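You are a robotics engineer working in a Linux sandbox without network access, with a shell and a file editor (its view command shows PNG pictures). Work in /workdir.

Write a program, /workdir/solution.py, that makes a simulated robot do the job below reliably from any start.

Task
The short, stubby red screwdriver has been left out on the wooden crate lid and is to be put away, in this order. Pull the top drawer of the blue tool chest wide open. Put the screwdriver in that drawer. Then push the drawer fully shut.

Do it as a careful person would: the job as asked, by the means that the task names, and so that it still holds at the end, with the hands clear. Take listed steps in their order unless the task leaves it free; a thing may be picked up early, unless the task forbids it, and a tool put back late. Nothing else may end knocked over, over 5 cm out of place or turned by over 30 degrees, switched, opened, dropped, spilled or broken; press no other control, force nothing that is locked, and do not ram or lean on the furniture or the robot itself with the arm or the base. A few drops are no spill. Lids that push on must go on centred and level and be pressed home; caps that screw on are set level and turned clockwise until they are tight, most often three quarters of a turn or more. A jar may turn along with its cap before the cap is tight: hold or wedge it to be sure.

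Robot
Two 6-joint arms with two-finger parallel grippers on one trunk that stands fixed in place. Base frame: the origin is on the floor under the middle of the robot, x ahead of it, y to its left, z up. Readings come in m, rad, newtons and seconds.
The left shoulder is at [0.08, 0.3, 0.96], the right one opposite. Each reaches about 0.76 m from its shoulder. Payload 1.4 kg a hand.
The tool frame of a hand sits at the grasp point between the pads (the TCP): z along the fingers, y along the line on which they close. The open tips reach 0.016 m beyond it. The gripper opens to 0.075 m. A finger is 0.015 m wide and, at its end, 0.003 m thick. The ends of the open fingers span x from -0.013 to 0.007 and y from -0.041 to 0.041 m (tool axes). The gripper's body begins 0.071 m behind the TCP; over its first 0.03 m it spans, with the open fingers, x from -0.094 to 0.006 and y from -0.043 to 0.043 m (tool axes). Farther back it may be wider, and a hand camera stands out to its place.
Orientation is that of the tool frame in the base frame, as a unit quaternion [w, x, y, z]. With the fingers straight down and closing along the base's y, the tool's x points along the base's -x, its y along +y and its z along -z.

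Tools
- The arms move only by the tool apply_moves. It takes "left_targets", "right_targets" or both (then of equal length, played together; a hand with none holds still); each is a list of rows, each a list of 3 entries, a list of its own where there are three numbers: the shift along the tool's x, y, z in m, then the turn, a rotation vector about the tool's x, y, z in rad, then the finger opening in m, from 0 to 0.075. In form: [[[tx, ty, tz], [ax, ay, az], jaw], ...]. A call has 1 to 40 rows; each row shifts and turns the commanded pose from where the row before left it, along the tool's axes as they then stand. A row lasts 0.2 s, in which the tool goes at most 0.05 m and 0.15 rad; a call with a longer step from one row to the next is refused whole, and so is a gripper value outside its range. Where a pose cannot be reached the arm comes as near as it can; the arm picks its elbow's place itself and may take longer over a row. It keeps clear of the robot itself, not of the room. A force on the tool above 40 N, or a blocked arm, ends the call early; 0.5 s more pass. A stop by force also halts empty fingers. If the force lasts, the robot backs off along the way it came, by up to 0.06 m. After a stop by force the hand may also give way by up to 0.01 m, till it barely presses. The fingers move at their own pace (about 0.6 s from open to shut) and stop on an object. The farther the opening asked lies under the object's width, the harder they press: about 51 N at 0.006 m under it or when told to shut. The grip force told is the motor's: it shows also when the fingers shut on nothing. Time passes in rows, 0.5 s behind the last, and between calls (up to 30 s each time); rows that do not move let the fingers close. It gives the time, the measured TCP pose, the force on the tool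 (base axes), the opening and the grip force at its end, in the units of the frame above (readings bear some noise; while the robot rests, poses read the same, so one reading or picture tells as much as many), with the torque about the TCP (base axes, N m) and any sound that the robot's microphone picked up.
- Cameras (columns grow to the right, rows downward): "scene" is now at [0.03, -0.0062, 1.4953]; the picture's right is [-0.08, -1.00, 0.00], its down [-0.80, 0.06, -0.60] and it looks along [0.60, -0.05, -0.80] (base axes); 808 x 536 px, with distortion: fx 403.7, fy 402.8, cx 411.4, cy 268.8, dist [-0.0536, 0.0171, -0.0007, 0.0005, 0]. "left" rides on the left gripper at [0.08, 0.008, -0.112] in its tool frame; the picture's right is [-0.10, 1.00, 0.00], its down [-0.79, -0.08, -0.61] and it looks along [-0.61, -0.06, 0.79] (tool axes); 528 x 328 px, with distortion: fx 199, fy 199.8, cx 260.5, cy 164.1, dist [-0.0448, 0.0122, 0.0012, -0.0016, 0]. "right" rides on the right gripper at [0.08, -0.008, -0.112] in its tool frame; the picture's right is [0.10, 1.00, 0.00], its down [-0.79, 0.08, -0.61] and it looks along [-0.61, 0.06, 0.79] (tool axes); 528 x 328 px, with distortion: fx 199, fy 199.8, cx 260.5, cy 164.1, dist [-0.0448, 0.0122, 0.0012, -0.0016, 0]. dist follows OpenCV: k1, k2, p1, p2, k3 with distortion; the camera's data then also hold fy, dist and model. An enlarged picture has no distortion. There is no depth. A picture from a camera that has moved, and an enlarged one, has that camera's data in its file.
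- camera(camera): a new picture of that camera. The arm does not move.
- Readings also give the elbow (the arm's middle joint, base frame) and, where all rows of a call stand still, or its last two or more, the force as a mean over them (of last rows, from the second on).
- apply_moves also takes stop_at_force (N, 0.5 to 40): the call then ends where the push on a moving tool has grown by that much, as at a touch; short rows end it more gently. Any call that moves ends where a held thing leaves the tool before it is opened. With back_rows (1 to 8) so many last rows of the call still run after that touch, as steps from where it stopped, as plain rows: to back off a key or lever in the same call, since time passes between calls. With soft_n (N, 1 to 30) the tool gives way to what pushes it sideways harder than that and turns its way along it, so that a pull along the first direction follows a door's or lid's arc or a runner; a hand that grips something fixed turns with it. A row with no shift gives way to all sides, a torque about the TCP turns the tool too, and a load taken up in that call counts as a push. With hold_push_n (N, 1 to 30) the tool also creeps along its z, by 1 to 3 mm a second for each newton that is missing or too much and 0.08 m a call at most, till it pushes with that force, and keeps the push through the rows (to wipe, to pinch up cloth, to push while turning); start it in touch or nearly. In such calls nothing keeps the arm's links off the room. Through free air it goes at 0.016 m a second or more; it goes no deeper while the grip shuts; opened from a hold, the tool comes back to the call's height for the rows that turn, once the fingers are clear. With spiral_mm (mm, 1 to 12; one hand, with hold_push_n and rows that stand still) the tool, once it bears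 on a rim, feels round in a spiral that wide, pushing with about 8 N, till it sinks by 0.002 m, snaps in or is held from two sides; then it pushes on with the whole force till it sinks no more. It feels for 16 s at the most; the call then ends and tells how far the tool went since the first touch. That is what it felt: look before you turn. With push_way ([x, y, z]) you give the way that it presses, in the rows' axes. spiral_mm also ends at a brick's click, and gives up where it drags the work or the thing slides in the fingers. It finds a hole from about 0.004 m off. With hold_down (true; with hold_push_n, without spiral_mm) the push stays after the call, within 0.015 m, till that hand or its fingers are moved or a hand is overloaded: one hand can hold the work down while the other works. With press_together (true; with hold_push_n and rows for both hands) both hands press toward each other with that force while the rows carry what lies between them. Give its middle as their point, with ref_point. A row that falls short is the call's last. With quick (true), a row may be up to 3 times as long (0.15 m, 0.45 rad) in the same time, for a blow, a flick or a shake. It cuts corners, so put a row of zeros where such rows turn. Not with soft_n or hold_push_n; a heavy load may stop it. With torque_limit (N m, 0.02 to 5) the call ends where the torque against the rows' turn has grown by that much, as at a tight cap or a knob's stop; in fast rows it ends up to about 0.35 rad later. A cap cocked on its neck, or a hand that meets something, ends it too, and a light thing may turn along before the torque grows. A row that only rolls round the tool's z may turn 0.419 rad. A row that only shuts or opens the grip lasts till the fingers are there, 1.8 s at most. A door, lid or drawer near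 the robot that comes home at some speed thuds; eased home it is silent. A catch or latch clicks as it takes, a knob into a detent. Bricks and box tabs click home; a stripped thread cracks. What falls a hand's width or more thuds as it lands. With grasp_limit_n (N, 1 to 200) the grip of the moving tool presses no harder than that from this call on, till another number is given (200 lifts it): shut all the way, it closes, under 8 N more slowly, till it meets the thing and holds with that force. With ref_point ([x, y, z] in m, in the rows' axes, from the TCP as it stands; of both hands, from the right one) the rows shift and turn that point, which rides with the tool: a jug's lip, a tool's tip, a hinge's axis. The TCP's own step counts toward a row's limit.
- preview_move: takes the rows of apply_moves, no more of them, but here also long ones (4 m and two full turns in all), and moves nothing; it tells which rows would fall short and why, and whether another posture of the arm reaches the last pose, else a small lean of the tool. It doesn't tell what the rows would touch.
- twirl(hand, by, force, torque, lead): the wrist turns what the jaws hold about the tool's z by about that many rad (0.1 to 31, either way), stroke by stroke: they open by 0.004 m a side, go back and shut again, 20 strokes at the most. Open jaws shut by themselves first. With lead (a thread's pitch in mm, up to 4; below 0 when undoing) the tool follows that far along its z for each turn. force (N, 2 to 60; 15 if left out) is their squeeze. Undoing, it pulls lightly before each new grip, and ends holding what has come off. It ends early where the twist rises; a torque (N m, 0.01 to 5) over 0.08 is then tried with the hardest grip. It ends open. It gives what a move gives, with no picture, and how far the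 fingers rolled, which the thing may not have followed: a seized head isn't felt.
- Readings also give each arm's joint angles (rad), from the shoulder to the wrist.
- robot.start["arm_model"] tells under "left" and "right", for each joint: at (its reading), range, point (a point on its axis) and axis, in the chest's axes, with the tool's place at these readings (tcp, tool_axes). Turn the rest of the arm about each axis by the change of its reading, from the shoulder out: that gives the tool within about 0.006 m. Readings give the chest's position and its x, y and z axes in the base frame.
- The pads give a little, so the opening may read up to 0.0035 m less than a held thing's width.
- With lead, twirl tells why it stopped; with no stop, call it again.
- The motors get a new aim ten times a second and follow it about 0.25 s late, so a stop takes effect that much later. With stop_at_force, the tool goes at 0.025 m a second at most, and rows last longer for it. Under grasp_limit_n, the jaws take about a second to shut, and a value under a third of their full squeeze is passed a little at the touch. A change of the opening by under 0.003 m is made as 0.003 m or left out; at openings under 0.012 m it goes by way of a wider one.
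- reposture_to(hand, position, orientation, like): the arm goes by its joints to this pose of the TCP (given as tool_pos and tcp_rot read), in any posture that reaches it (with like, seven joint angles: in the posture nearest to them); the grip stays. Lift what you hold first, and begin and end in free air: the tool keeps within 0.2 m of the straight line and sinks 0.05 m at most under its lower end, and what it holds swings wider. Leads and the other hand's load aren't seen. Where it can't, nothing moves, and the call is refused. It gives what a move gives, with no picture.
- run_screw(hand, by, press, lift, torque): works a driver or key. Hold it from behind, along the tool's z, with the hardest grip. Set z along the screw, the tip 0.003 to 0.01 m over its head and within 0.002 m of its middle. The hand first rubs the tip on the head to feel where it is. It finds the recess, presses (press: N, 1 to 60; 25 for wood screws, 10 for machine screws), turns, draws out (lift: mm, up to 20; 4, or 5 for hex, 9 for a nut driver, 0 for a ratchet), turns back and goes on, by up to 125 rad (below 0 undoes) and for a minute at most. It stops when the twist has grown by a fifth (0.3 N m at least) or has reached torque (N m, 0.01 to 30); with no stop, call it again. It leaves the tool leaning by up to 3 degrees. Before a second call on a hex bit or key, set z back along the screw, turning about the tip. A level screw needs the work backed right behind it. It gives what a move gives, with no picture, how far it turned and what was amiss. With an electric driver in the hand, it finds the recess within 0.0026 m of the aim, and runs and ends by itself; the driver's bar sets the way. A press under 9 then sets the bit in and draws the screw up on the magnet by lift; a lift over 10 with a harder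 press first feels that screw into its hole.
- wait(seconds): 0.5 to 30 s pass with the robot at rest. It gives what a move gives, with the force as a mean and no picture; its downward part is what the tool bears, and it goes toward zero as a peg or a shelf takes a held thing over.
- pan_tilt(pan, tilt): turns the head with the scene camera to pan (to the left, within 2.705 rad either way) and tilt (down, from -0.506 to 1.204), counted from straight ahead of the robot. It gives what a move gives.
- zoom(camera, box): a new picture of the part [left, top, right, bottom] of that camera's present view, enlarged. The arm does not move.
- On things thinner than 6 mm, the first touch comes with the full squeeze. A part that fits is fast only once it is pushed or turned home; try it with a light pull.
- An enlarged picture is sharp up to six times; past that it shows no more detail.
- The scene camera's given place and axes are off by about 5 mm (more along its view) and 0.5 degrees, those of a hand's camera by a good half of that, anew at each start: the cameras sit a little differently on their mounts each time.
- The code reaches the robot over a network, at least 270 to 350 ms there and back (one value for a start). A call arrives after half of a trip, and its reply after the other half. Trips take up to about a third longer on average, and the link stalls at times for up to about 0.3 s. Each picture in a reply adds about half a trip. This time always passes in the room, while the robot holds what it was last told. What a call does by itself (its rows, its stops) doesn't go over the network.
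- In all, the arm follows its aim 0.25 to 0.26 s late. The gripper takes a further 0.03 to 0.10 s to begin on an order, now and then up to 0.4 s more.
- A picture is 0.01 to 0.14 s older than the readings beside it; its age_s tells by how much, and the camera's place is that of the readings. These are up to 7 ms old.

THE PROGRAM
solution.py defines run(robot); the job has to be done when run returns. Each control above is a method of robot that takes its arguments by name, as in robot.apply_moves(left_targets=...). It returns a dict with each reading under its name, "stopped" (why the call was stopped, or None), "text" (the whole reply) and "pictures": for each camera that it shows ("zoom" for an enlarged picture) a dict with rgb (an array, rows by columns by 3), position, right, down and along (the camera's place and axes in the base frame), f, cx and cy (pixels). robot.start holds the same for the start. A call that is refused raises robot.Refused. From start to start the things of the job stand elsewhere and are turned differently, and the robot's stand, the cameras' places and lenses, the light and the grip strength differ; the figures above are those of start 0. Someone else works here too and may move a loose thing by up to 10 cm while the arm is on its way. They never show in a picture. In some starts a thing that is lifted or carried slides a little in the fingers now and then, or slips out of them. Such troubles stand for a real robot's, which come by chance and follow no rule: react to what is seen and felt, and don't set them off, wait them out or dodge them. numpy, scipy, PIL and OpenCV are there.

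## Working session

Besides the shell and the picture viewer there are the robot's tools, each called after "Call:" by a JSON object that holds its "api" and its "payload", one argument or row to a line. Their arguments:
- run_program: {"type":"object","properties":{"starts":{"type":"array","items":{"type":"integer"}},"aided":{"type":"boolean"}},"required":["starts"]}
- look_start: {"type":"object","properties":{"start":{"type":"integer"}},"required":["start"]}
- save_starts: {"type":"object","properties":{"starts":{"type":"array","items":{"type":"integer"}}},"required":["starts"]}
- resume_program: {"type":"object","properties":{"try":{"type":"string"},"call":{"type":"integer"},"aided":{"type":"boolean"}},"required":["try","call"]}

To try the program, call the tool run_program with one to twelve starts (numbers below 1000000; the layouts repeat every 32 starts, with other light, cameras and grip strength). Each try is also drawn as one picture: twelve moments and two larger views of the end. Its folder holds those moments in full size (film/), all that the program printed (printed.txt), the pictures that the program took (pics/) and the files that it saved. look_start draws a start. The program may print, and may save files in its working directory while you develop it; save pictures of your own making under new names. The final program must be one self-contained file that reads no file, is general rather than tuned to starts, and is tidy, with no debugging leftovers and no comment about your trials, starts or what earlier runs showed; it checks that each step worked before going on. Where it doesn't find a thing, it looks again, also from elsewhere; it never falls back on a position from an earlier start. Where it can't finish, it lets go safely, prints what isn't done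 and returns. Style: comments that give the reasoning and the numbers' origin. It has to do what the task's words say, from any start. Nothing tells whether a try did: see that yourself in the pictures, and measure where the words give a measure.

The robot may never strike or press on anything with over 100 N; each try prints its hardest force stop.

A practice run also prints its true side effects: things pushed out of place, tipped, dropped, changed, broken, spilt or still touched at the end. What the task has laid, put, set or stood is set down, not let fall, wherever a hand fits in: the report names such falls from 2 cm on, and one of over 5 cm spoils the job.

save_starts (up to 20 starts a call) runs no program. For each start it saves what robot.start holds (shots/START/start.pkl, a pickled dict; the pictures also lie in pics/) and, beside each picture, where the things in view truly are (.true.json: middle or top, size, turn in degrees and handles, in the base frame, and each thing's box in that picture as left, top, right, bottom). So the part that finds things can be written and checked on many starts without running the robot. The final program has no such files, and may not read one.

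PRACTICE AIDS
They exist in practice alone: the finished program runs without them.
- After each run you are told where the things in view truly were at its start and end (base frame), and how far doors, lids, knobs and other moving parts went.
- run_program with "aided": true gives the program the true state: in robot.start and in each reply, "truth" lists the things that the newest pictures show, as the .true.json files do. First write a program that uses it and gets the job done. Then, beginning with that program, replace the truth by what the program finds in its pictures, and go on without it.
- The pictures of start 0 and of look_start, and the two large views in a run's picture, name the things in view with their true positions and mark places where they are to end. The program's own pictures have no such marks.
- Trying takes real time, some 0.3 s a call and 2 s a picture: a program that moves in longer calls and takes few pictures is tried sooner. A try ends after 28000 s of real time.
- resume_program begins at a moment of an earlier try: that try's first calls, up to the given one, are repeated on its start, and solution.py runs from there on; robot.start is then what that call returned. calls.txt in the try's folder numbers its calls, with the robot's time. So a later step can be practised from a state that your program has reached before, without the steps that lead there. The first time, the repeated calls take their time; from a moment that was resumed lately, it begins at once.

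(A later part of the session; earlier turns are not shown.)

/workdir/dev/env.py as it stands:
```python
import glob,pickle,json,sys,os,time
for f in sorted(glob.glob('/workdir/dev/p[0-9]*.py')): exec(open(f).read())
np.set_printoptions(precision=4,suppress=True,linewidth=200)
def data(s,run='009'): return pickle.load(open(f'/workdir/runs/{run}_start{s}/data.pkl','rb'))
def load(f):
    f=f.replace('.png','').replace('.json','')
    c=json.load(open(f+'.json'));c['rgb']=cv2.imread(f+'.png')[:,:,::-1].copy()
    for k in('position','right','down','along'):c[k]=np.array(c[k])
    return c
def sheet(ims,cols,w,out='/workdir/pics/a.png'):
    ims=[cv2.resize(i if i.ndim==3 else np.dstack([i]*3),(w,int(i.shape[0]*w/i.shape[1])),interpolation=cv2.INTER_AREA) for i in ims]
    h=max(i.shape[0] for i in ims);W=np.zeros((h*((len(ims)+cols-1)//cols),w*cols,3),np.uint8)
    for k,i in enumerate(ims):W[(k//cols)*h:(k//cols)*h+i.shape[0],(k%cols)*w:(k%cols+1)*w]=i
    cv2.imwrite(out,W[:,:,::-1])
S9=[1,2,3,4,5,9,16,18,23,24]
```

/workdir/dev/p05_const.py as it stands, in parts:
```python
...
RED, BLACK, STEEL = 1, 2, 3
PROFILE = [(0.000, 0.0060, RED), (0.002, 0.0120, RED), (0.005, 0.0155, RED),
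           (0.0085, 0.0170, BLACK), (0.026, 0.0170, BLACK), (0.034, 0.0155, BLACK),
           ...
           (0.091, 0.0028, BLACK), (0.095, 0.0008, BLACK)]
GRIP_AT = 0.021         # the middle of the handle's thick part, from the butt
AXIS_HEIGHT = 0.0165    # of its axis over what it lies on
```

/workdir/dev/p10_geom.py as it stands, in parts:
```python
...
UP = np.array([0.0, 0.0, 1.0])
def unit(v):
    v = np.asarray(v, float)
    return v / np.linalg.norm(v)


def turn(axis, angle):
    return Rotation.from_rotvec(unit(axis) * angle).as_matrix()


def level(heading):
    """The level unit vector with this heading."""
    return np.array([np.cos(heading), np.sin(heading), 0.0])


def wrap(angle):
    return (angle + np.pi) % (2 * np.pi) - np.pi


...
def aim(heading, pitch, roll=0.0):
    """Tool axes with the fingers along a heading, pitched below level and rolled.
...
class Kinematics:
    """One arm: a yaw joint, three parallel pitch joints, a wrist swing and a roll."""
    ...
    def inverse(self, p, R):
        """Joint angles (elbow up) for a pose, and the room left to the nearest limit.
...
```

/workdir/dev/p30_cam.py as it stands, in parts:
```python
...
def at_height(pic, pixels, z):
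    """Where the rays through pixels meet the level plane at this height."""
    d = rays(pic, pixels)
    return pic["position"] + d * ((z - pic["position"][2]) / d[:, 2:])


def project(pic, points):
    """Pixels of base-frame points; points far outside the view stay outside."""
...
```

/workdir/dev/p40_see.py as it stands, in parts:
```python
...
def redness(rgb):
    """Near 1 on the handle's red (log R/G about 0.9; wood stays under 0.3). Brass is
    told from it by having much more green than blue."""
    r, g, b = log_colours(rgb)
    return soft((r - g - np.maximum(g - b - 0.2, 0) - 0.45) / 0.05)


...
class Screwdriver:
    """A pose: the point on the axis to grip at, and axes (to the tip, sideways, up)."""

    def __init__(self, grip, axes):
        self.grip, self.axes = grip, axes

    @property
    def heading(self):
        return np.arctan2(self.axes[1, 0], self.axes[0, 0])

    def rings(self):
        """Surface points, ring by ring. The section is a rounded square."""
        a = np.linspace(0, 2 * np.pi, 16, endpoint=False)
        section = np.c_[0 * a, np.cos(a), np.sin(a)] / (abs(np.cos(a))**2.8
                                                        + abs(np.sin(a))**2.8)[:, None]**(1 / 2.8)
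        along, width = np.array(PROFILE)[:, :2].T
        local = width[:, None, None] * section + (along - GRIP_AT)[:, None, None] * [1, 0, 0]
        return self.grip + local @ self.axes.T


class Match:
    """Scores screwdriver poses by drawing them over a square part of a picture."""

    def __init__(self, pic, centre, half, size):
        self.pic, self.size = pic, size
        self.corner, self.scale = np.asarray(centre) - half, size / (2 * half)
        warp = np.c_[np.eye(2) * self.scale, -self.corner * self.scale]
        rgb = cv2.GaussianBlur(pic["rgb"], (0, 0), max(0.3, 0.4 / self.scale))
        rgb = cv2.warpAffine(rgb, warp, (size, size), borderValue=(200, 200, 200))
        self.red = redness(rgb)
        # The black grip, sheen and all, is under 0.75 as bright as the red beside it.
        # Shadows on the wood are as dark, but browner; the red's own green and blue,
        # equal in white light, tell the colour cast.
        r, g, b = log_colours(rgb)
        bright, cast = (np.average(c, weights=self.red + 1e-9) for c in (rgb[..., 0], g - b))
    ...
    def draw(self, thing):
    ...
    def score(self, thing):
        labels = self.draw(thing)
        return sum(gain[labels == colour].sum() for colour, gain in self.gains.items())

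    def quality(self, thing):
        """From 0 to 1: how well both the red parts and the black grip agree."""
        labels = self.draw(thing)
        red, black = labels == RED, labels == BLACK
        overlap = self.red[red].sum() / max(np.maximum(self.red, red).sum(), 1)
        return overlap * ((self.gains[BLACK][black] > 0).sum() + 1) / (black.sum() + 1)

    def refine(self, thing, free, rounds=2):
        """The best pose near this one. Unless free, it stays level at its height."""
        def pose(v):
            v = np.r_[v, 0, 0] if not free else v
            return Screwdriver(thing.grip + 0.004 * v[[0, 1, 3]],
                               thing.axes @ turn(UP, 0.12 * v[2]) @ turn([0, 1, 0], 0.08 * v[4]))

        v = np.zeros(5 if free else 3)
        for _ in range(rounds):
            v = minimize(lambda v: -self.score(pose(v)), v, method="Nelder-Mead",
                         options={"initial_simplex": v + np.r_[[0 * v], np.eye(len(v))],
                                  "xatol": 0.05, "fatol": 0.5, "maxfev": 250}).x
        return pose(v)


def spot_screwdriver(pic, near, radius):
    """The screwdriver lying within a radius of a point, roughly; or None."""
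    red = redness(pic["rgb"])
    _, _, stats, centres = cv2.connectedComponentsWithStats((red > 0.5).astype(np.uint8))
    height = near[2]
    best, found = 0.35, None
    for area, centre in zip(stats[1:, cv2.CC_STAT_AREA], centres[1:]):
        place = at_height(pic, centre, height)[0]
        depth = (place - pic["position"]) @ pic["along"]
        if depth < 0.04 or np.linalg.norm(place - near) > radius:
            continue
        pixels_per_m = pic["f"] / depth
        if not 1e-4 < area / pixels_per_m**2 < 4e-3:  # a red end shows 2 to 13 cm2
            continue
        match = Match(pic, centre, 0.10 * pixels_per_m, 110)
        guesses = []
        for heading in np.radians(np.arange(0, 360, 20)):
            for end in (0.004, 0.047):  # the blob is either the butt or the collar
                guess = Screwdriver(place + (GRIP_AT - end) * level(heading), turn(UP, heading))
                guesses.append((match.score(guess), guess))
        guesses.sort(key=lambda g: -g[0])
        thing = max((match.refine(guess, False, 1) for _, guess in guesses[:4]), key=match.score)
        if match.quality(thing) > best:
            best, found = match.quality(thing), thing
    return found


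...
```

View /workdir/pics/a.png

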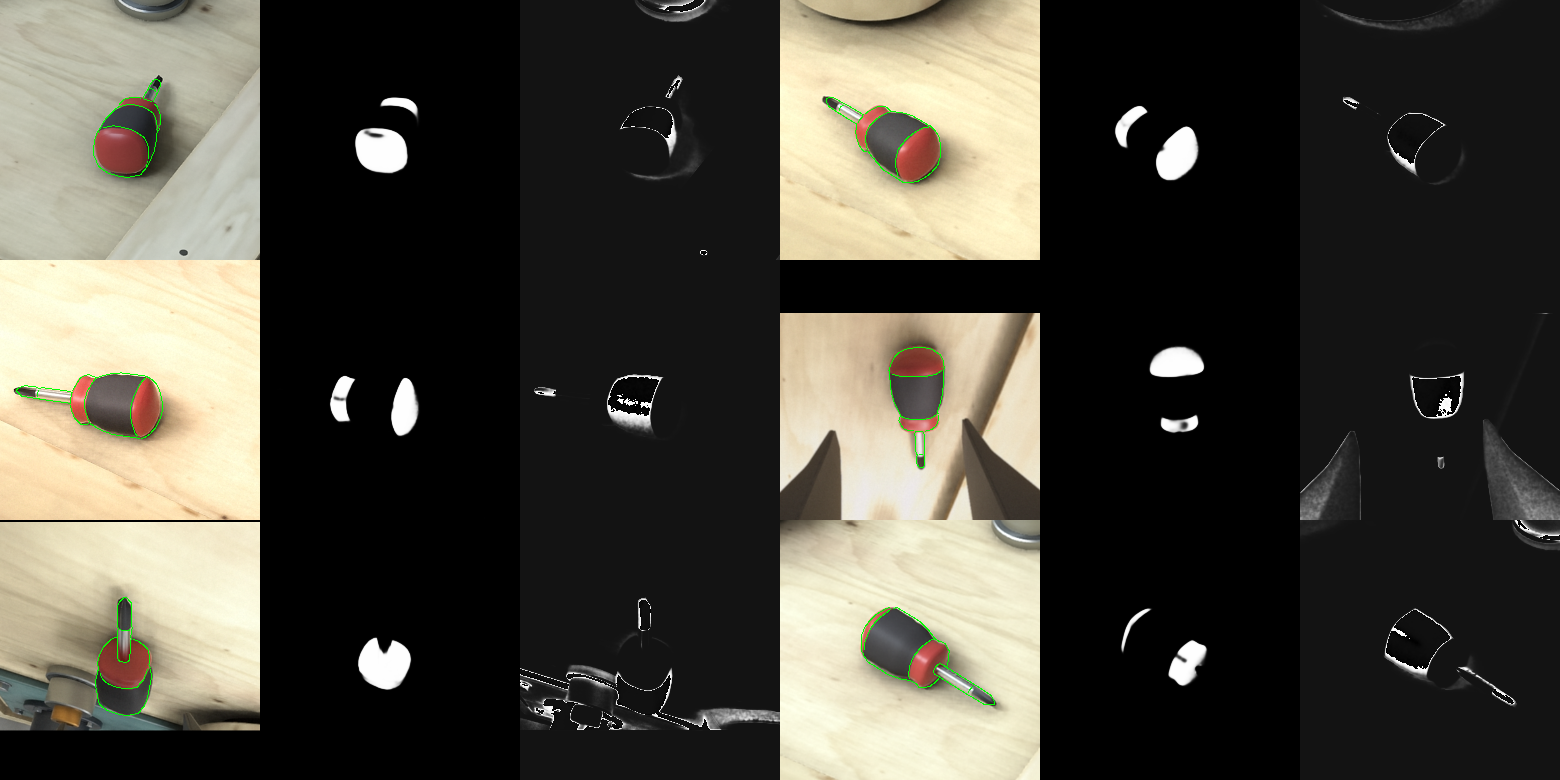

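```bash
cd /workdir; python3 - <<'E'
s=open('dev/p40_see.py').read()
a=s.index('def spot_screwdriver(')
s=s[:a]+'''def red_spots(pic, near, radius):
    """Places at the height of `near`, and within a radius of it, that show as red
    patches of a size that the handle's ends could have; the largest comes first."""
    mask = (redness(pic["rgb"]) > 0.4).astype(np.uint8)
    _, _, stats, centres = cv2.connectedComponentsWithStats(mask)
    spots = []
    for pixels, centre in zip(stats[1:, cv2.CC_STAT_AREA], centres[1:]):
        place = at_height(pic, centre, near[2])[0]
        depth = (place - pic["position"]) @ pic["along"]
        area = pixels * (depth / pic["f"])**2  # an end seen square on is 11 cm2
        if depth > 0.03 and np.linalg.norm(place - near) < radius and 0.4e-4 < area < 40e-4:
            spots.append((area, place))
    return [place for _, place in sorted(spots, key=lambda spot: -spot[0])]


def fit_screwdriver(pic, near, radius, headings, free=False):
    """The screwdriver in an enlarged picture, lying along one of the headings; or None."""
    best, found = 0.4, None
    for place in red_spots(pic, near, radius)[:3]:
        match = Match(pic, place, 130)
        guesses = [Screwdriver(place + (GRIP_AT - end) * level(heading), turn(UP, heading))
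                   for heading in headings for end in (0.002, 0.010, 0.044, 0.052)]  # butt, collar
        guesses.sort(key=lambda guess: -match.score(guess))
        thing = max((match.refine(guess, False) for guess in guesses[:5]), key=match.score)
        match = Match(pic, thing.grip, 300)
        thing = match.refine(match.refine(thing, free), free)
        if match.quality(thing) > best:
            best, found = match.quality(thing), thing
    return found
'''
s=s.replace('''    """Scores screwdriver poses by drawing them over a square part of a picture."""

    def __init__(self, pic, centre, half, size):
        self.pic, self.size = pic, size
        self.corner, self.scale = np.asarray(centre) - half, size / (2 * half)
''','''    """Scores screwdriver poses by drawing them over the part of a picture round a place."""

    def __init__(self, pic, place, size):
        self.pic, self.size = pic, size
        half = 0.09 * pic["f"] / max((place - pic["position"]) @ pic["along"], 0.03)
        self.corner, self.scale = project(pic, place) - half, size / (2 * half)
''')
old=s[s.index("    def refine(self, thing, free, rounds=2):"):s.index("def red_spots(")]
new='''    def refine(self, thing, free):
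        """The best pose near this one. Unless free, it stays level at its height."""
        sight = unit(thing.grip - self.pic["position"])

        def pose(v):
            x, y, yaw, farther, dip = v if free else (*v, 0, 0)
            return Screwdriver(thing.grip + 0.004 * np.array([x, y, 0]) + 0.008 * farther * sight,
                               thing.axes @ turn(UP, 0.12 * yaw) @ turn([0, 1, 0], 0.08 * dip))

        n = 5 if free else 3
        return pose(minimize(lambda v: -self.score(pose(v)), np.zeros(n), method="Nelder-Mead",
                             options={"initial_simplex": np.r_[np.zeros((1, n)), np.eye(n)],
                                      "xatol": 0.05, "fatol": 0.5, "maxfev": 300}).x)


'''
s=s.replace(old,new)
open('dev/p40_see.py','w').write(s)
E
cat >> dev/env.py <<'E'
def over(pic,th,size=300):
    m=Match(pic,th.grip,size);L=m.draw(th)
    im=cv2.warpAffine(pic['rgb'],np.c_[np.eye(2)*m.scale,-m.corner*m.scale],(size,size))
    im[cv2.Canny(L*60,20,40)>0]=(0,255,0);return im,m.quality(th)
E
cat > dev/t16.py <<'E'
exec(open('/workdir/dev/env.py').read())
ims=[]
for s in S9:
    D=data(s);print(s,end=' ')
    for k,free in(('lid_z',False),('near_z',True),('near_z',False)):
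        t0=time.time();t=[t for t in D[k]['truth'] if 'stubby' in t['name']][0];G=np.array(t['handles'][0])+[0,0,.0005]
        H=np.radians(np.arange(0,360,15)) if k=='lid_z' else np.radians(t['yaw']+5+np.array([-20,0,20]))
        b=fit_screwdriver(D[k]['pic'],G,0.15,H,free)
        if b is None: print('|',k,'NONE',end=' ');continue
        im,q=over(D[k]['pic'],b)
        if free or k=='lid_z': ims.append(im)
        print('|',k,np.round((b.grip-G)*1000),'yaw %.0f dip %.0f q %.2f %.1fs'%(np.degrees(wrap(b.heading-np.radians(t['yaw']))),np.degrees(np.arcsin(b.axes[2,0])),q,time.time()-t0),end=' ')
    print()
sheet(ims,7,240)
E
python3 dev/t16.py
```

```text
1 | lid_z [-6. -0.  0.] yaw 4 dip 0 q 0.45 0.6s | near_z [5. 3. 1.] yaw -2 dip -7 q 0.71 0.7s | near_z [8. 4. 0.] yaw -2 dip 0 q 0.46 0.5s 
2 | lid_z [1. 9. 0.] yaw -5 dip 0 q 0.59 0.5s | near_z [ 2.  2. -6.] yaw 2 dip -3 q 0.82 0.3s | near_z [-0.  4.  0.] yaw 3 dip 0 q 0.69 0.3s 
3 | lid_z [-3. -1.  0.] yaw 5 dip 0 q 0.43 0.4s | near_z [4. 6. 6.] yaw -2 dip -7 q 0.68 0.2s | near_z [9. 2. 0.] yaw -1 dip 0 q 0.64 0.1s 
4 | lid_z [12. 16.  0.] yaw -4 dip 0 q 0.60 0.3s | near_z [  6.  -5. -13.] yaw -1 dip -6 q 0.80 0.3s | near_z [ 2. -1.  0.] yaw -1 dip 0 q 0.51 0.3s 
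5 | lid_z [-1. -2.  0.] yaw -0 dip 0 q 0.66 0.1s | near_z [ 3.  2. -8.] yaw -2 dip -5 q 0.74 0.2s | near_z [-7. -5.  0.] yaw -2 dip 0 q 0.59 0.2s 
9 | lid_z [17. -2.  0.] yaw 5 dip 0 q 0.53 0.4s | near_z [  2.   4. -17.] yaw -1 dip 0 q 0.77 0.3s | near_z [-1. -1.  0.] yaw -2 dip 0 q 0.48 0.3s 
16 | lid_z [16.  7.  0.] yaw -1 dip 0 q 0.64 0.3s | near_z [12.  4. 18.] yaw -1 dip -13 q 0.76 0.2s | near_z NONE 
18 | lid_z [-12.  -3.   0.] yaw -3 dip 0 q 0.51 0.3s | near_z [ 6.  1. -1.] yaw -3 dip -2 q 0.71 0.3s | near_z [7. 1. 0.] yaw -2 dip 0 q 0.70 0.3s 
23 | lid_z [-3. -1.  0.] yaw 1 dip 0 q 0.62 0.3s | near_z [3. 2. 4.] yaw 4 dip -8 q 0.74 0.2s | near_z [3. 4. 0.] yaw 7 dip 0 q 0.70 0.2s 
24 | lid_z [-13.  -4.   0.] yaw 3 dip 0 q 0.46 0.3s | near_z [ -2.   5. -21.] yaw -2 dip -2 q 0.74 0.3s | near_z [-2. -4.  0.] yaw -4 dip 0 q 0.45 0.3s 
```

```bash
cd /workdir; cat > dev/t19.py <<'E'
exec(open('/workdir/dev/env.py').read())
items=[]
for s in S9:
    D=data(s)
    for k in('lid_z','near_z'):
        t=[t for t in D[k]['truth'] if 'stubby' in t['name']][0];G=np.array(t['handles'][0])+[0,0,.0005]
        b=fit_screwdriver(D[k]['pic'],G,0.15,np.radians(t['yaw']+np.array([-20,0,20])),k=='near_z')
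        items.append([Match(D[k]['pic'],b.grip,420),b,k=='near_z',G])
SEC=[1.0,2.8]
def rings(self):
    a=np.linspace(0,2*np.pi,16,endpoint=False);e=SEC[1]
    section=np.c_[0*a,np.cos(a),np.sin(a)*SEC[0]]/(abs(np.cos(a))**e+abs(np.sin(a))**e)[:,None]**(1/e)
    along,width=np.array(PROFILE)[:,:2].T
    return self.grip+(width[:,None,None]*section+(along-GRIP_AT)[:,None,None]*[1,0,0])@self.axes.T
Screwdriver.rings=rings
P=np.array(PROFILE)
def setp(P): 
    global PROFILE;PROFILE=[(a,b,int(c)) for a,b,c in P]
def total(): return sum(m.score(b)/(m.red.sum()+(m.gains[BLACK]>0)[m.draw(b)>0].sum()*0+3000) for m,b,_,_ in items)
for it in range(7):
    for item in items: item[1]=item[0].refine(item[1],item[2])
    cur=total()
    for (i,j) in [(i,j) for i in range(len(P)) for j in (0,1) if not(j==0 and i in(0,len(P)-1))]:
        for d in (0.0005,-0.0005):
            while True:
                Q=P.copy();Q[i,j]+=d
                if (np.diff(Q[:,0])<0.0004).any() or Q[i,1]<0.0004 or (i in (10,11) and j==1): break
                setp(Q);v=total()
                if v>cur: cur,P=v,Q
                else: break
    setp(P)
    for k,dd in((0,0.02),(1,0.2)):
        for d in (dd,-dd):
            SEC[k]+=d;v=total()
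            if v>cur: cur=v
            else: SEC[k]-=d
    print(it,round(cur,3),SEC,np.round([m.quality(b) for m,b,_,_ in items],2))
print(P)
print(np.round([(b.grip-G)*1000 for m,b,f,G in items if f]))
sheet([over(m.pic,b)[0] for m,b,_,_ in items],7,240)
E
python3 dev/t19.py
```

```text
0 15.036 [1.0, 2.5999999999999996] [0.55 0.78 0.71 0.81 0.51 0.73 0.72 0.79 0.78 0.78 0.61 0.79 0.73 0.78 0.63 0.77 0.73 0.78 0.57 0.76]
1 15.305 [1.0, 2.5999999999999996] [0.55 0.8  0.72 0.82 0.51 0.75 0.73 0.81 0.78 0.82 0.62 0.8  0.74 0.82 0.63 0.78 0.73 0.83 0.57 0.76]
2 15.331 [1.0, 2.5999999999999996] [0.57 0.8  0.73 0.83 0.52 0.74 0.73 0.81 0.78 0.81 0.62 0.8  0.73 0.8  0.65 0.78 0.74 0.81 0.58 0.77]
3 15.381 [1.0, 2.5999999999999996] [0.59 0.8  0.72 0.84 0.52 0.71 0.73 0.82 0.78 0.81 0.62 0.8  0.72 0.79 0.67 0.77 0.74 0.81 0.6  0.79]
4 15.488 [1.0, 2.5999999999999996] [0.59 0.78 0.72 0.85 0.52 0.73 0.72 0.83 0.79 0.82 0.62 0.81 0.74 0.82 0.67 0.78 0.74 0.82 0.6  0.79]
5 15.494 [1.0, 2.5999999999999996] [0.59 0.78 0.72 0.85 0.52 0.73 0.73 0.83 0.79 0.82 0.62 0.81 0.74 0.82 0.67 0.78 0.74 0.82 0.6  0.79]
6 15.495 [1.0, 2.5999999999999996] [0.6  0.78 0.73 0.84 0.52 0.73 0.73 0.82 0.79 0.82 0.63 0.81 0.73 0.82 0.67 0.77 0.74 0.82 0.6  0.78]
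[[0.     0.0025 1.    ]
 [0.002  0.012  1.    ]
 [0.005  0.015  1.    ]
 [0.0085 0.017  2.    ]
 [0.0235 0.0155 2.    ]
 [0.028  0.0155 2.    ]
 [0.0405 0.0122 1.    ]
 [0.045  0.012  1.    ]
 [0.048  0.0135 1.    ]
 [0.0495 0.012  1.    ]
 [0.054  0.003  3.    ]
 [0.084  0.003  2.    ]
 [0.0845 0.0018 2.    ]
 [0.095  0.0013 2.    ]]
[[  1.   2.   4.]
 [ -0.   4.  -0.]
 [ -2.  11.   8.]
 [  4.  -2.  -6.]
 [ -2.  -1.  -4.]
 [  1.   2. -11.]
 [  3.   2.  19.]
 [  6.   1.   2.]
 [ -5.  -2.   9.]
 [ -3.   2. -14.]]
```

View /workdir/pics/a.png

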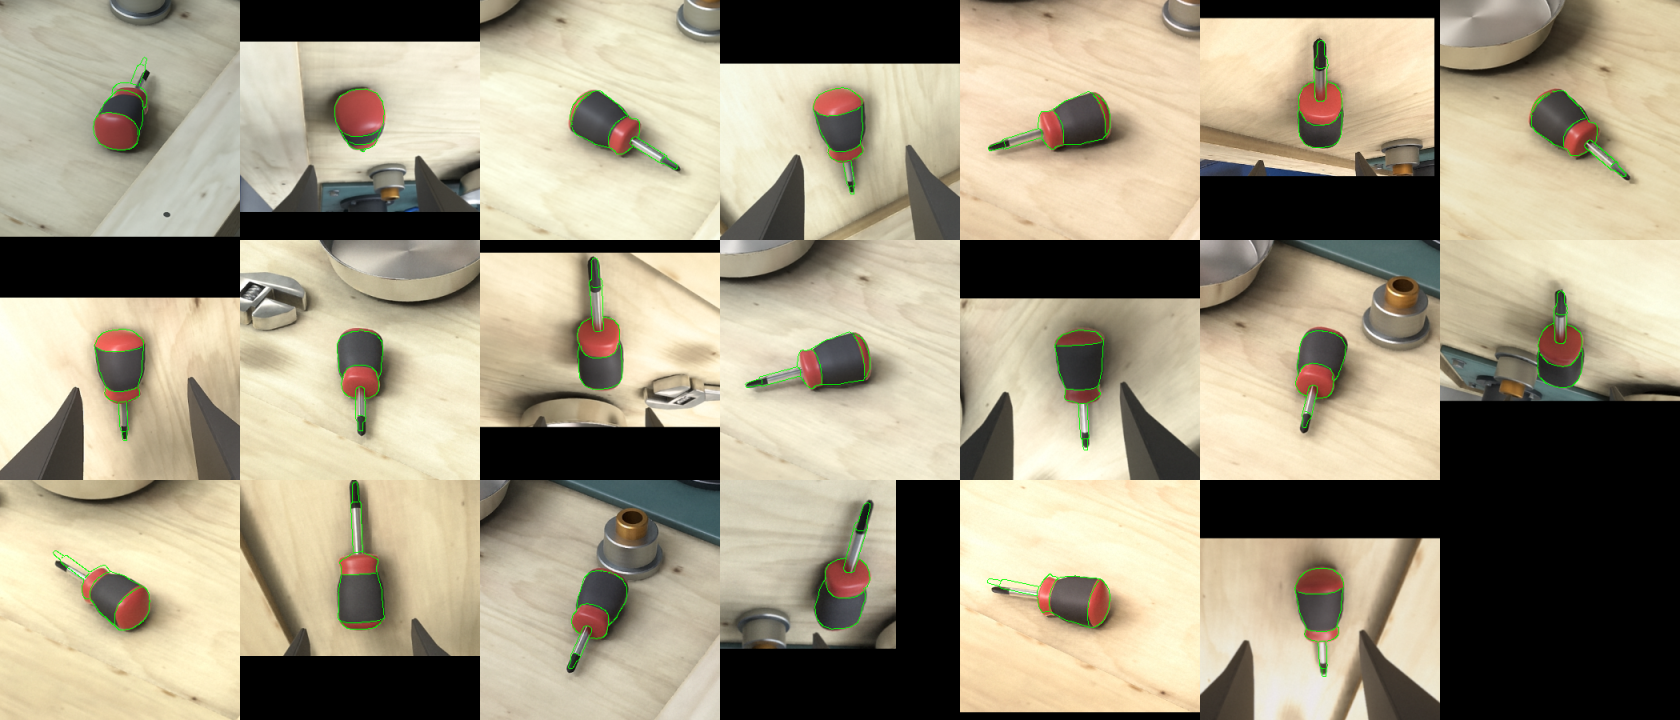

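```bash
cd /workdir; python3 - <<'E'
s=open('dev/p40_see.py').read()
s=s.replace('''        guesses = [Screwdriver(place + (GRIP_AT - end) * level(heading), turn(UP, heading))
''','''        guesses = [Screwdriver.lying(place + (GRIP_AT - end) * level(heading), heading)
''')
s=s.replace('''    @property
    def heading(self):
        return np.arctan2(self.axes[1, 0]''','''    @classmethod
    def lying(cls, grip, heading):
        return cls(grip, turn(UP, heading) @ turn([0, 1, 0], REST_DIP))

    @property
    def heading(self):
        return np.arctan2(self.axes[1, 0]''')
s=s.replace("thing.axes @ turn(UP, 0.12 * yaw) @ turn([0, 1, 0], 0.08 * dip))","turn(UP, 0.12 * yaw) @ thing.axes @ turn([0, 1, 0], 0.08 * dip))")
s=s.replace("Unless free, it stays level at its height.","Unless free, it keeps its height and slope.")
open('dev/p40_see.py','w').write(s)
s=open('dev/p05_const.py').read()
s+="REST_DIP = np.radians(7)  # it lies on its taper, with the tip down\n"
open('dev/p05_const.py','w').write(s)
E
python3 dev/t19.py
```

```text
0 15.666 [1.0, 2.5999999999999996] [0.71 0.66 0.74 0.8  0.56 0.73 0.77 0.79 0.81 0.81 0.71 0.77 0.77 0.8  0.76 0.75 0.76 0.81 0.66 0.74]
1 16.073 [1.0, 2.5999999999999996] [0.76 0.76 0.75 0.85 0.57 0.72 0.77 0.84 0.82 0.82 0.71 0.81 0.77 0.81 0.8  0.78 0.78 0.82 0.7  0.78]
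2 16.178 [1.0, 2.5999999999999996] [0.77 0.76 0.76 0.85 0.58 0.74 0.78 0.84 0.82 0.83 0.72 0.8  0.78 0.82 0.81 0.79 0.78 0.82 0.71 0.78]
3 16.206 [1.0, 2.5999999999999996] [0.77 0.75 0.76 0.85 0.58 0.74 0.78 0.84 0.83 0.83 0.72 0.81 0.78 0.81 0.81 0.79 0.78 0.82 0.7  0.78]
4 16.215 [1.0, 2.5999999999999996] [0.77 0.75 0.76 0.85 0.58 0.74 0.78 0.84 0.83 0.83 0.72 0.81 0.78 0.81 0.81 0.79 0.78 0.83 0.7  0.78]
5 16.216 [1.0, 2.5999999999999996] [0.77 0.75 0.76 0.85 0.58 0.74 0.78 0.84 0.83 0.83 0.72 0.81 0.78 0.81 0.81 0.79 0.78 0.83 0.7  0.78]
6 16.217 [1.0, 2.5999999999999996] [0.77 0.75 0.76 0.85 0.58 0.74 0.78 0.84 0.83 0.83 0.72 0.81 0.78 0.82 0.81 0.79 0.78 0.83 0.7  0.78]
[[0.     0.0005 1.    ]
 [0.003  0.0125 1.    ]
 [0.007  0.0155 1.    ]
 [0.0085 0.0165 2.    ]
 [0.022  0.016  2.    ]
 [0.029  0.0155 2.    ]
 [0.04   0.0127 1.    ]
 [0.044  0.012  1.    ]
 [0.048  0.0135 1.    ]
 [0.05   0.0125 1.    ]
 [0.053  0.003  3.    ]
 [0.08   0.003  2.    ]
 [0.0805 0.0023 2.    ]
 [0.095  0.0013 2.    ]]
[[ -2.   2.   6.]
 [ -1.   6.   1.]
 [ -0.  10.   8.]
 [  3.  -1.  -4.]
 [  0.   0.  -5.]
 [  1.   1.  -8.]
 [  4.   2.  19.]
 [  6.   2.   6.]
 [ -3.  -1.   8.]
 [ -3.   0. -12.]]
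```

```bash
cd /workdir; python3 - <<'E'
s=open('dev/p05_const.py').read()
a=s.index('PROFILE = ');b=s.index('GRIP_AT =')
s=s[:a]+'''PROFILE = [(0.000, 0.0040, RED), (0.003, 0.0125, RED), (0.007, 0.0158, RED),
           (0.0085, 0.0167, BLACK), (0.022, 0.0165, BLACK), (0.029, 0.0157, BLACK),
           (0.040, 0.0128, RED), (0.044, 0.0122, RED), (0.048, 0.0137, RED),
           (0.050, 0.0127, RED), (0.053, 0.0030, STEEL), (0.080, 0.0027, BLACK),
           (0.095, 0.0013, BLACK)]
'''+s[b:]
open('dev/p05_const.py','w').write(s)
s=open('dev/p40_see.py').read()
s=s.replace('''        section = np.c_[0 * a, np.cos(a), np.sin(a)] / (abs(np.cos(a))**2.8
                                                        + abs(np.sin(a))**2.8)[:, None]**(1 / 2.8)
''','''        section = np.c_[0 * a, np.cos(a), np.sin(a)]
        section /= np.linalg.norm(section, ord=2.6, axis=1, keepdims=True)
''')
open('dev/p40_see.py','w').write(s)
E
python3 dev/t16.py; grep -rhi -E "stop|out of reach" runs/*/printed.txt | cut -c1-420 | sort | uniq | head -20; ls runs
```

```text
1 | lid_z [-9. -2.  0.] yaw -1 dip -7 q 0.72 0.5s | near_z [0. 2. 4.] yaw -3 dip -6 q 0.73 0.5s | near_z [8. 4. 0.] yaw 1 dip -7 q 0.67 0.3s 
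2 | lid_z [ 1. 10.  0.] yaw 0 dip -7 q 0.72 0.3s | near_z [-0.  5. -0.] yaw 3 dip -4 q 0.83 0.3s | near_z [-0.  5.  0.] yaw 3 dip -7 q 0.80 0.3s 
3 | lid_z [-1. -1.  0.] yaw -0 dip -7 q 0.54 0.3s | near_z [1. 9. 7.] yaw -2 dip -7 q 0.72 0.2s | near_z [16. -3.  0.] yaw -1 dip -7 q 0.60 0.1s 
4 | lid_z [14. 17.  0.] yaw -1 dip -7 q 0.75 0.3s | near_z [ 4. -2. -6.] yaw -0 dip -7 q 0.82 0.3s | near_z [2. 1. 0.] yaw 0 dip -7 q 0.73 0.3s 
5 | lid_z [ 1. -0.  0.] yaw -1 dip -7 q 0.80 0.2s | near_z [ 3.  2. -6.] yaw -3 dip -6 q 0.80 0.2s | near_z [-4. -2.  0.] yaw -2 dip -7 q 0.69 0.1s 
9 | lid_z [19. -1.  0.] yaw -0 dip -7 q 0.67 0.3s | near_z [  1.   2. -12.] yaw -2 dip -1 q 0.79 0.4s | near_z [-0. -2.  0.] yaw -4 dip -7 q 0.64 0.3s 
16 | lid_z [18.  8.  0.] yaw -2 dip -7 q 0.76 0.3s | near_z [ 8.  3. 18.] yaw -1 dip -11 q 0.82 0.2s | near_z NONE 
18 | lid_z [-14.  -4.   0.] yaw -2 dip -7 q 0.75 0.3s | near_z [6. 2. 4.] yaw -3 dip -6 q 0.76 0.3s | near_z [6. 0. 0.] yaw -3 dip -7 q 0.74 0.3s 
23 | lid_z [-1. -0.  0.] yaw -1 dip -7 q 0.73 0.3s | near_z [-1. -0.  7.] yaw 4 dip -8 q 0.81 0.2s | near_z [7. 5. 0.] yaw 5 dip -7 q 0.76 0.2s 
24 | lid_z [-12.  -4.   0.] yaw -1 dip -7 q 0.67 0.3s | near_z [ -3.   2. -14.] yaw -2 dip -3 q 0.76 0.3s | near_z [-3. -6.  0.] yaw -3 dip -7 q 0.59 0.3s 
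REL [ 0.    0.   -0.05] t 60.1 [0.4996, -0.0455, 0.9609] z [ 0.415  -0.3893 -0.8223] F [-4.5, 4.5, -1.7] gap 0.0 37.5 q [0.656, 0.803, 0.0, 0.848, 0.888, 1.515, -0.077] stopped in row 3 (left hand): the force on the tool changed by as much as was asked; the commanded pose now lies on the row's line, as far along as the tool got ["stopped in row 3 (left hand): the force on the tool changed by as much as was asked; the
REL [ 0.    0.   -0.05] t 65.4 [0.457, -0.093, 0.965] z [ 0.4351 -0.4083 -0.8025] F [5.2, -5.4, 2.3] gap 0.0 37.9 q [0.784, 0.752, 0.0, 0.934, 0.817, 1.588, 0.028] stopped in row 2 (left hand): the force on the tool changed by as much as was asked; the commanded pose now lies on the row's line, as far along as the tool got ["stopped in row 2 (left hand): the force on the tool changed by as much as was asked; the comm
REL [-0.05  0.    0.  ] t 45.7 [0.4203, -0.3009, 0.91] z [ 0.9126  0.0071 -0.4088] F [-0.4, 0.1, 0.3] gap 0.0266 51.2 q [-0.216, -0.023, 0.0, 2.85, -0.827, 1.367, 1.457] stopped in row 9 (right hand): the force on the tool changed by as much as was asked; the commanded pose now lies on the row's line, as far along as the tool got ["stopped in row 9 (right hand): the force on the tool changed by as much as was asked; 
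REL [0.08 0.   0.  ] t 19.4 [0.8037, -0.301, 0.914] z [ 0.9816  0.004  -0.191 ] F [3.0, 0.0, -1.9] gap 0.05 0.1 q [-0.079, 1.257, 0.0, 0.883, -0.377, 1.491, 1.555] stopped in row 14 (right hand): the force on the tool changed by as much as was asked; the commanded pose now lies on the row's line, as far along as the tool got ["stopped in row 14 (right hand): the force on the tool changed by as much as was asked; the 
left hand out of reach, approached as far as the arm can: row 4 (row 4: joint 4 at its end (1 is at the shoulder); short by 0.023 m and 0.0 rad)
left hand out of reach, approached as far as the arm can: row 6 (row 6: joint 4 at its end (1 is at the shoulder); short by 0.025 m and 0.07 rad)
right hand out of reach, approached as far as the arm can: row 5 (row 5: joint 6 at its end (1 is at the shoulder); short by 0.003 m and 0.052 rad)
003_start0
004_start0
005_start0
006_start0
007_start0
008_start0
008_start1
008_start2
009_start1
009_start16
009_start18
009_start2
009_start23
009_start24
009_start3
009_start4
009_start5
009_start9
```

```bash
cd /workdir; cat > dev/t20.py <<'E'
exec(open('/workdir/dev/env.py').read())
st=pickle.load(open('shots/0/start.pkl','rb'));K=Kinematics(st,'right');r=np.radians
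print(K.range,K.base,K.shoulder,K.lengths)
for px in (0.648,0.698,0.748,0.798,0.83):
  for py in (-0.21,-0.36):
    res=[]
    for y in np.arange(py-0.25,py+0.05,0.02):
      for hd in range(-40,41,5):
        for pitch in range(0,36,4):
          for roll in (-90,90):
            R=aim(r(hd),r(pitch),r(roll))
            room=min(K.inverse(np.array([x,y,0.912]),R)[1] for x in np.linspace(px+0.02,px-0.39,6))
            res.append((pitch+0.4*abs(hd)+400*max(0,0.08-room),y,hd,pitch,roll,room))
    res.sort();print(px,py,np.round(res[0],2),np.round(res[2],2))
E
python3 dev/t20.py
```

```text
[[-2.5831  3.0194]
 [-1.5359  2.0595]
 [ 0.0349  3.0543]
 [-1.5359  1.5359]
 [ 0.0349  3.1067]
 [-2.0595  2.0595]] [ 0.0598 -0.3     0.9192] [0.02   0.     0.0409] [0.264  0.2522 0.074 ]
0.648 -0.21 [ 8.   -0.46  0.    8.   90.    0.17] [10.   -0.46  5.    8.   90.    0.13]
0.648 -0.36 [ 4.   -0.59  0.    4.   90.    0.08] [ 4.   -0.55  0.    4.   90.    0.09]
0.698 -0.21 [ 8.   -0.46  0.    8.   90.    0.16] [ 8.   -0.44  0.    8.   90.    0.1 ]
0.698 -0.36 [  4.    -0.61   0.     4.   -90.     0.13] [ 4.   -0.57  0.    4.   90.    0.23]
0.748 -0.21 [ 8.   -0.46  0.    8.   90.    0.16] [ 8.   -0.44  0.    8.   90.    0.08]
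0.748 -0.36 [  6.    -0.59   5.     4.   -90.     0.1 ] [ 6.29 -0.51  0.    4.   90.    0.07]
0.798 -0.21 [ 12.    -0.42   0.    12.   -90.     0.08] [ 14.    -0.42   5.    12.   -90.     0.09]
0.798 -0.36 [12.5  -0.33  0.   12.   90.    0.08] [14.   -0.37 -5.   12.   90.    0.08]
0.83 -0.21 [ 90.19  -0.26 -10.     8.    90.    -0.12] [ 90.55  -0.32  15.     8.   -90.    -0.11]
0.83 -0.36 [ 90.68  -0.33  15.     8.   -90.    -0.11] [ 92.18  -0.35  10.     8.   -90.    -0.12]
```

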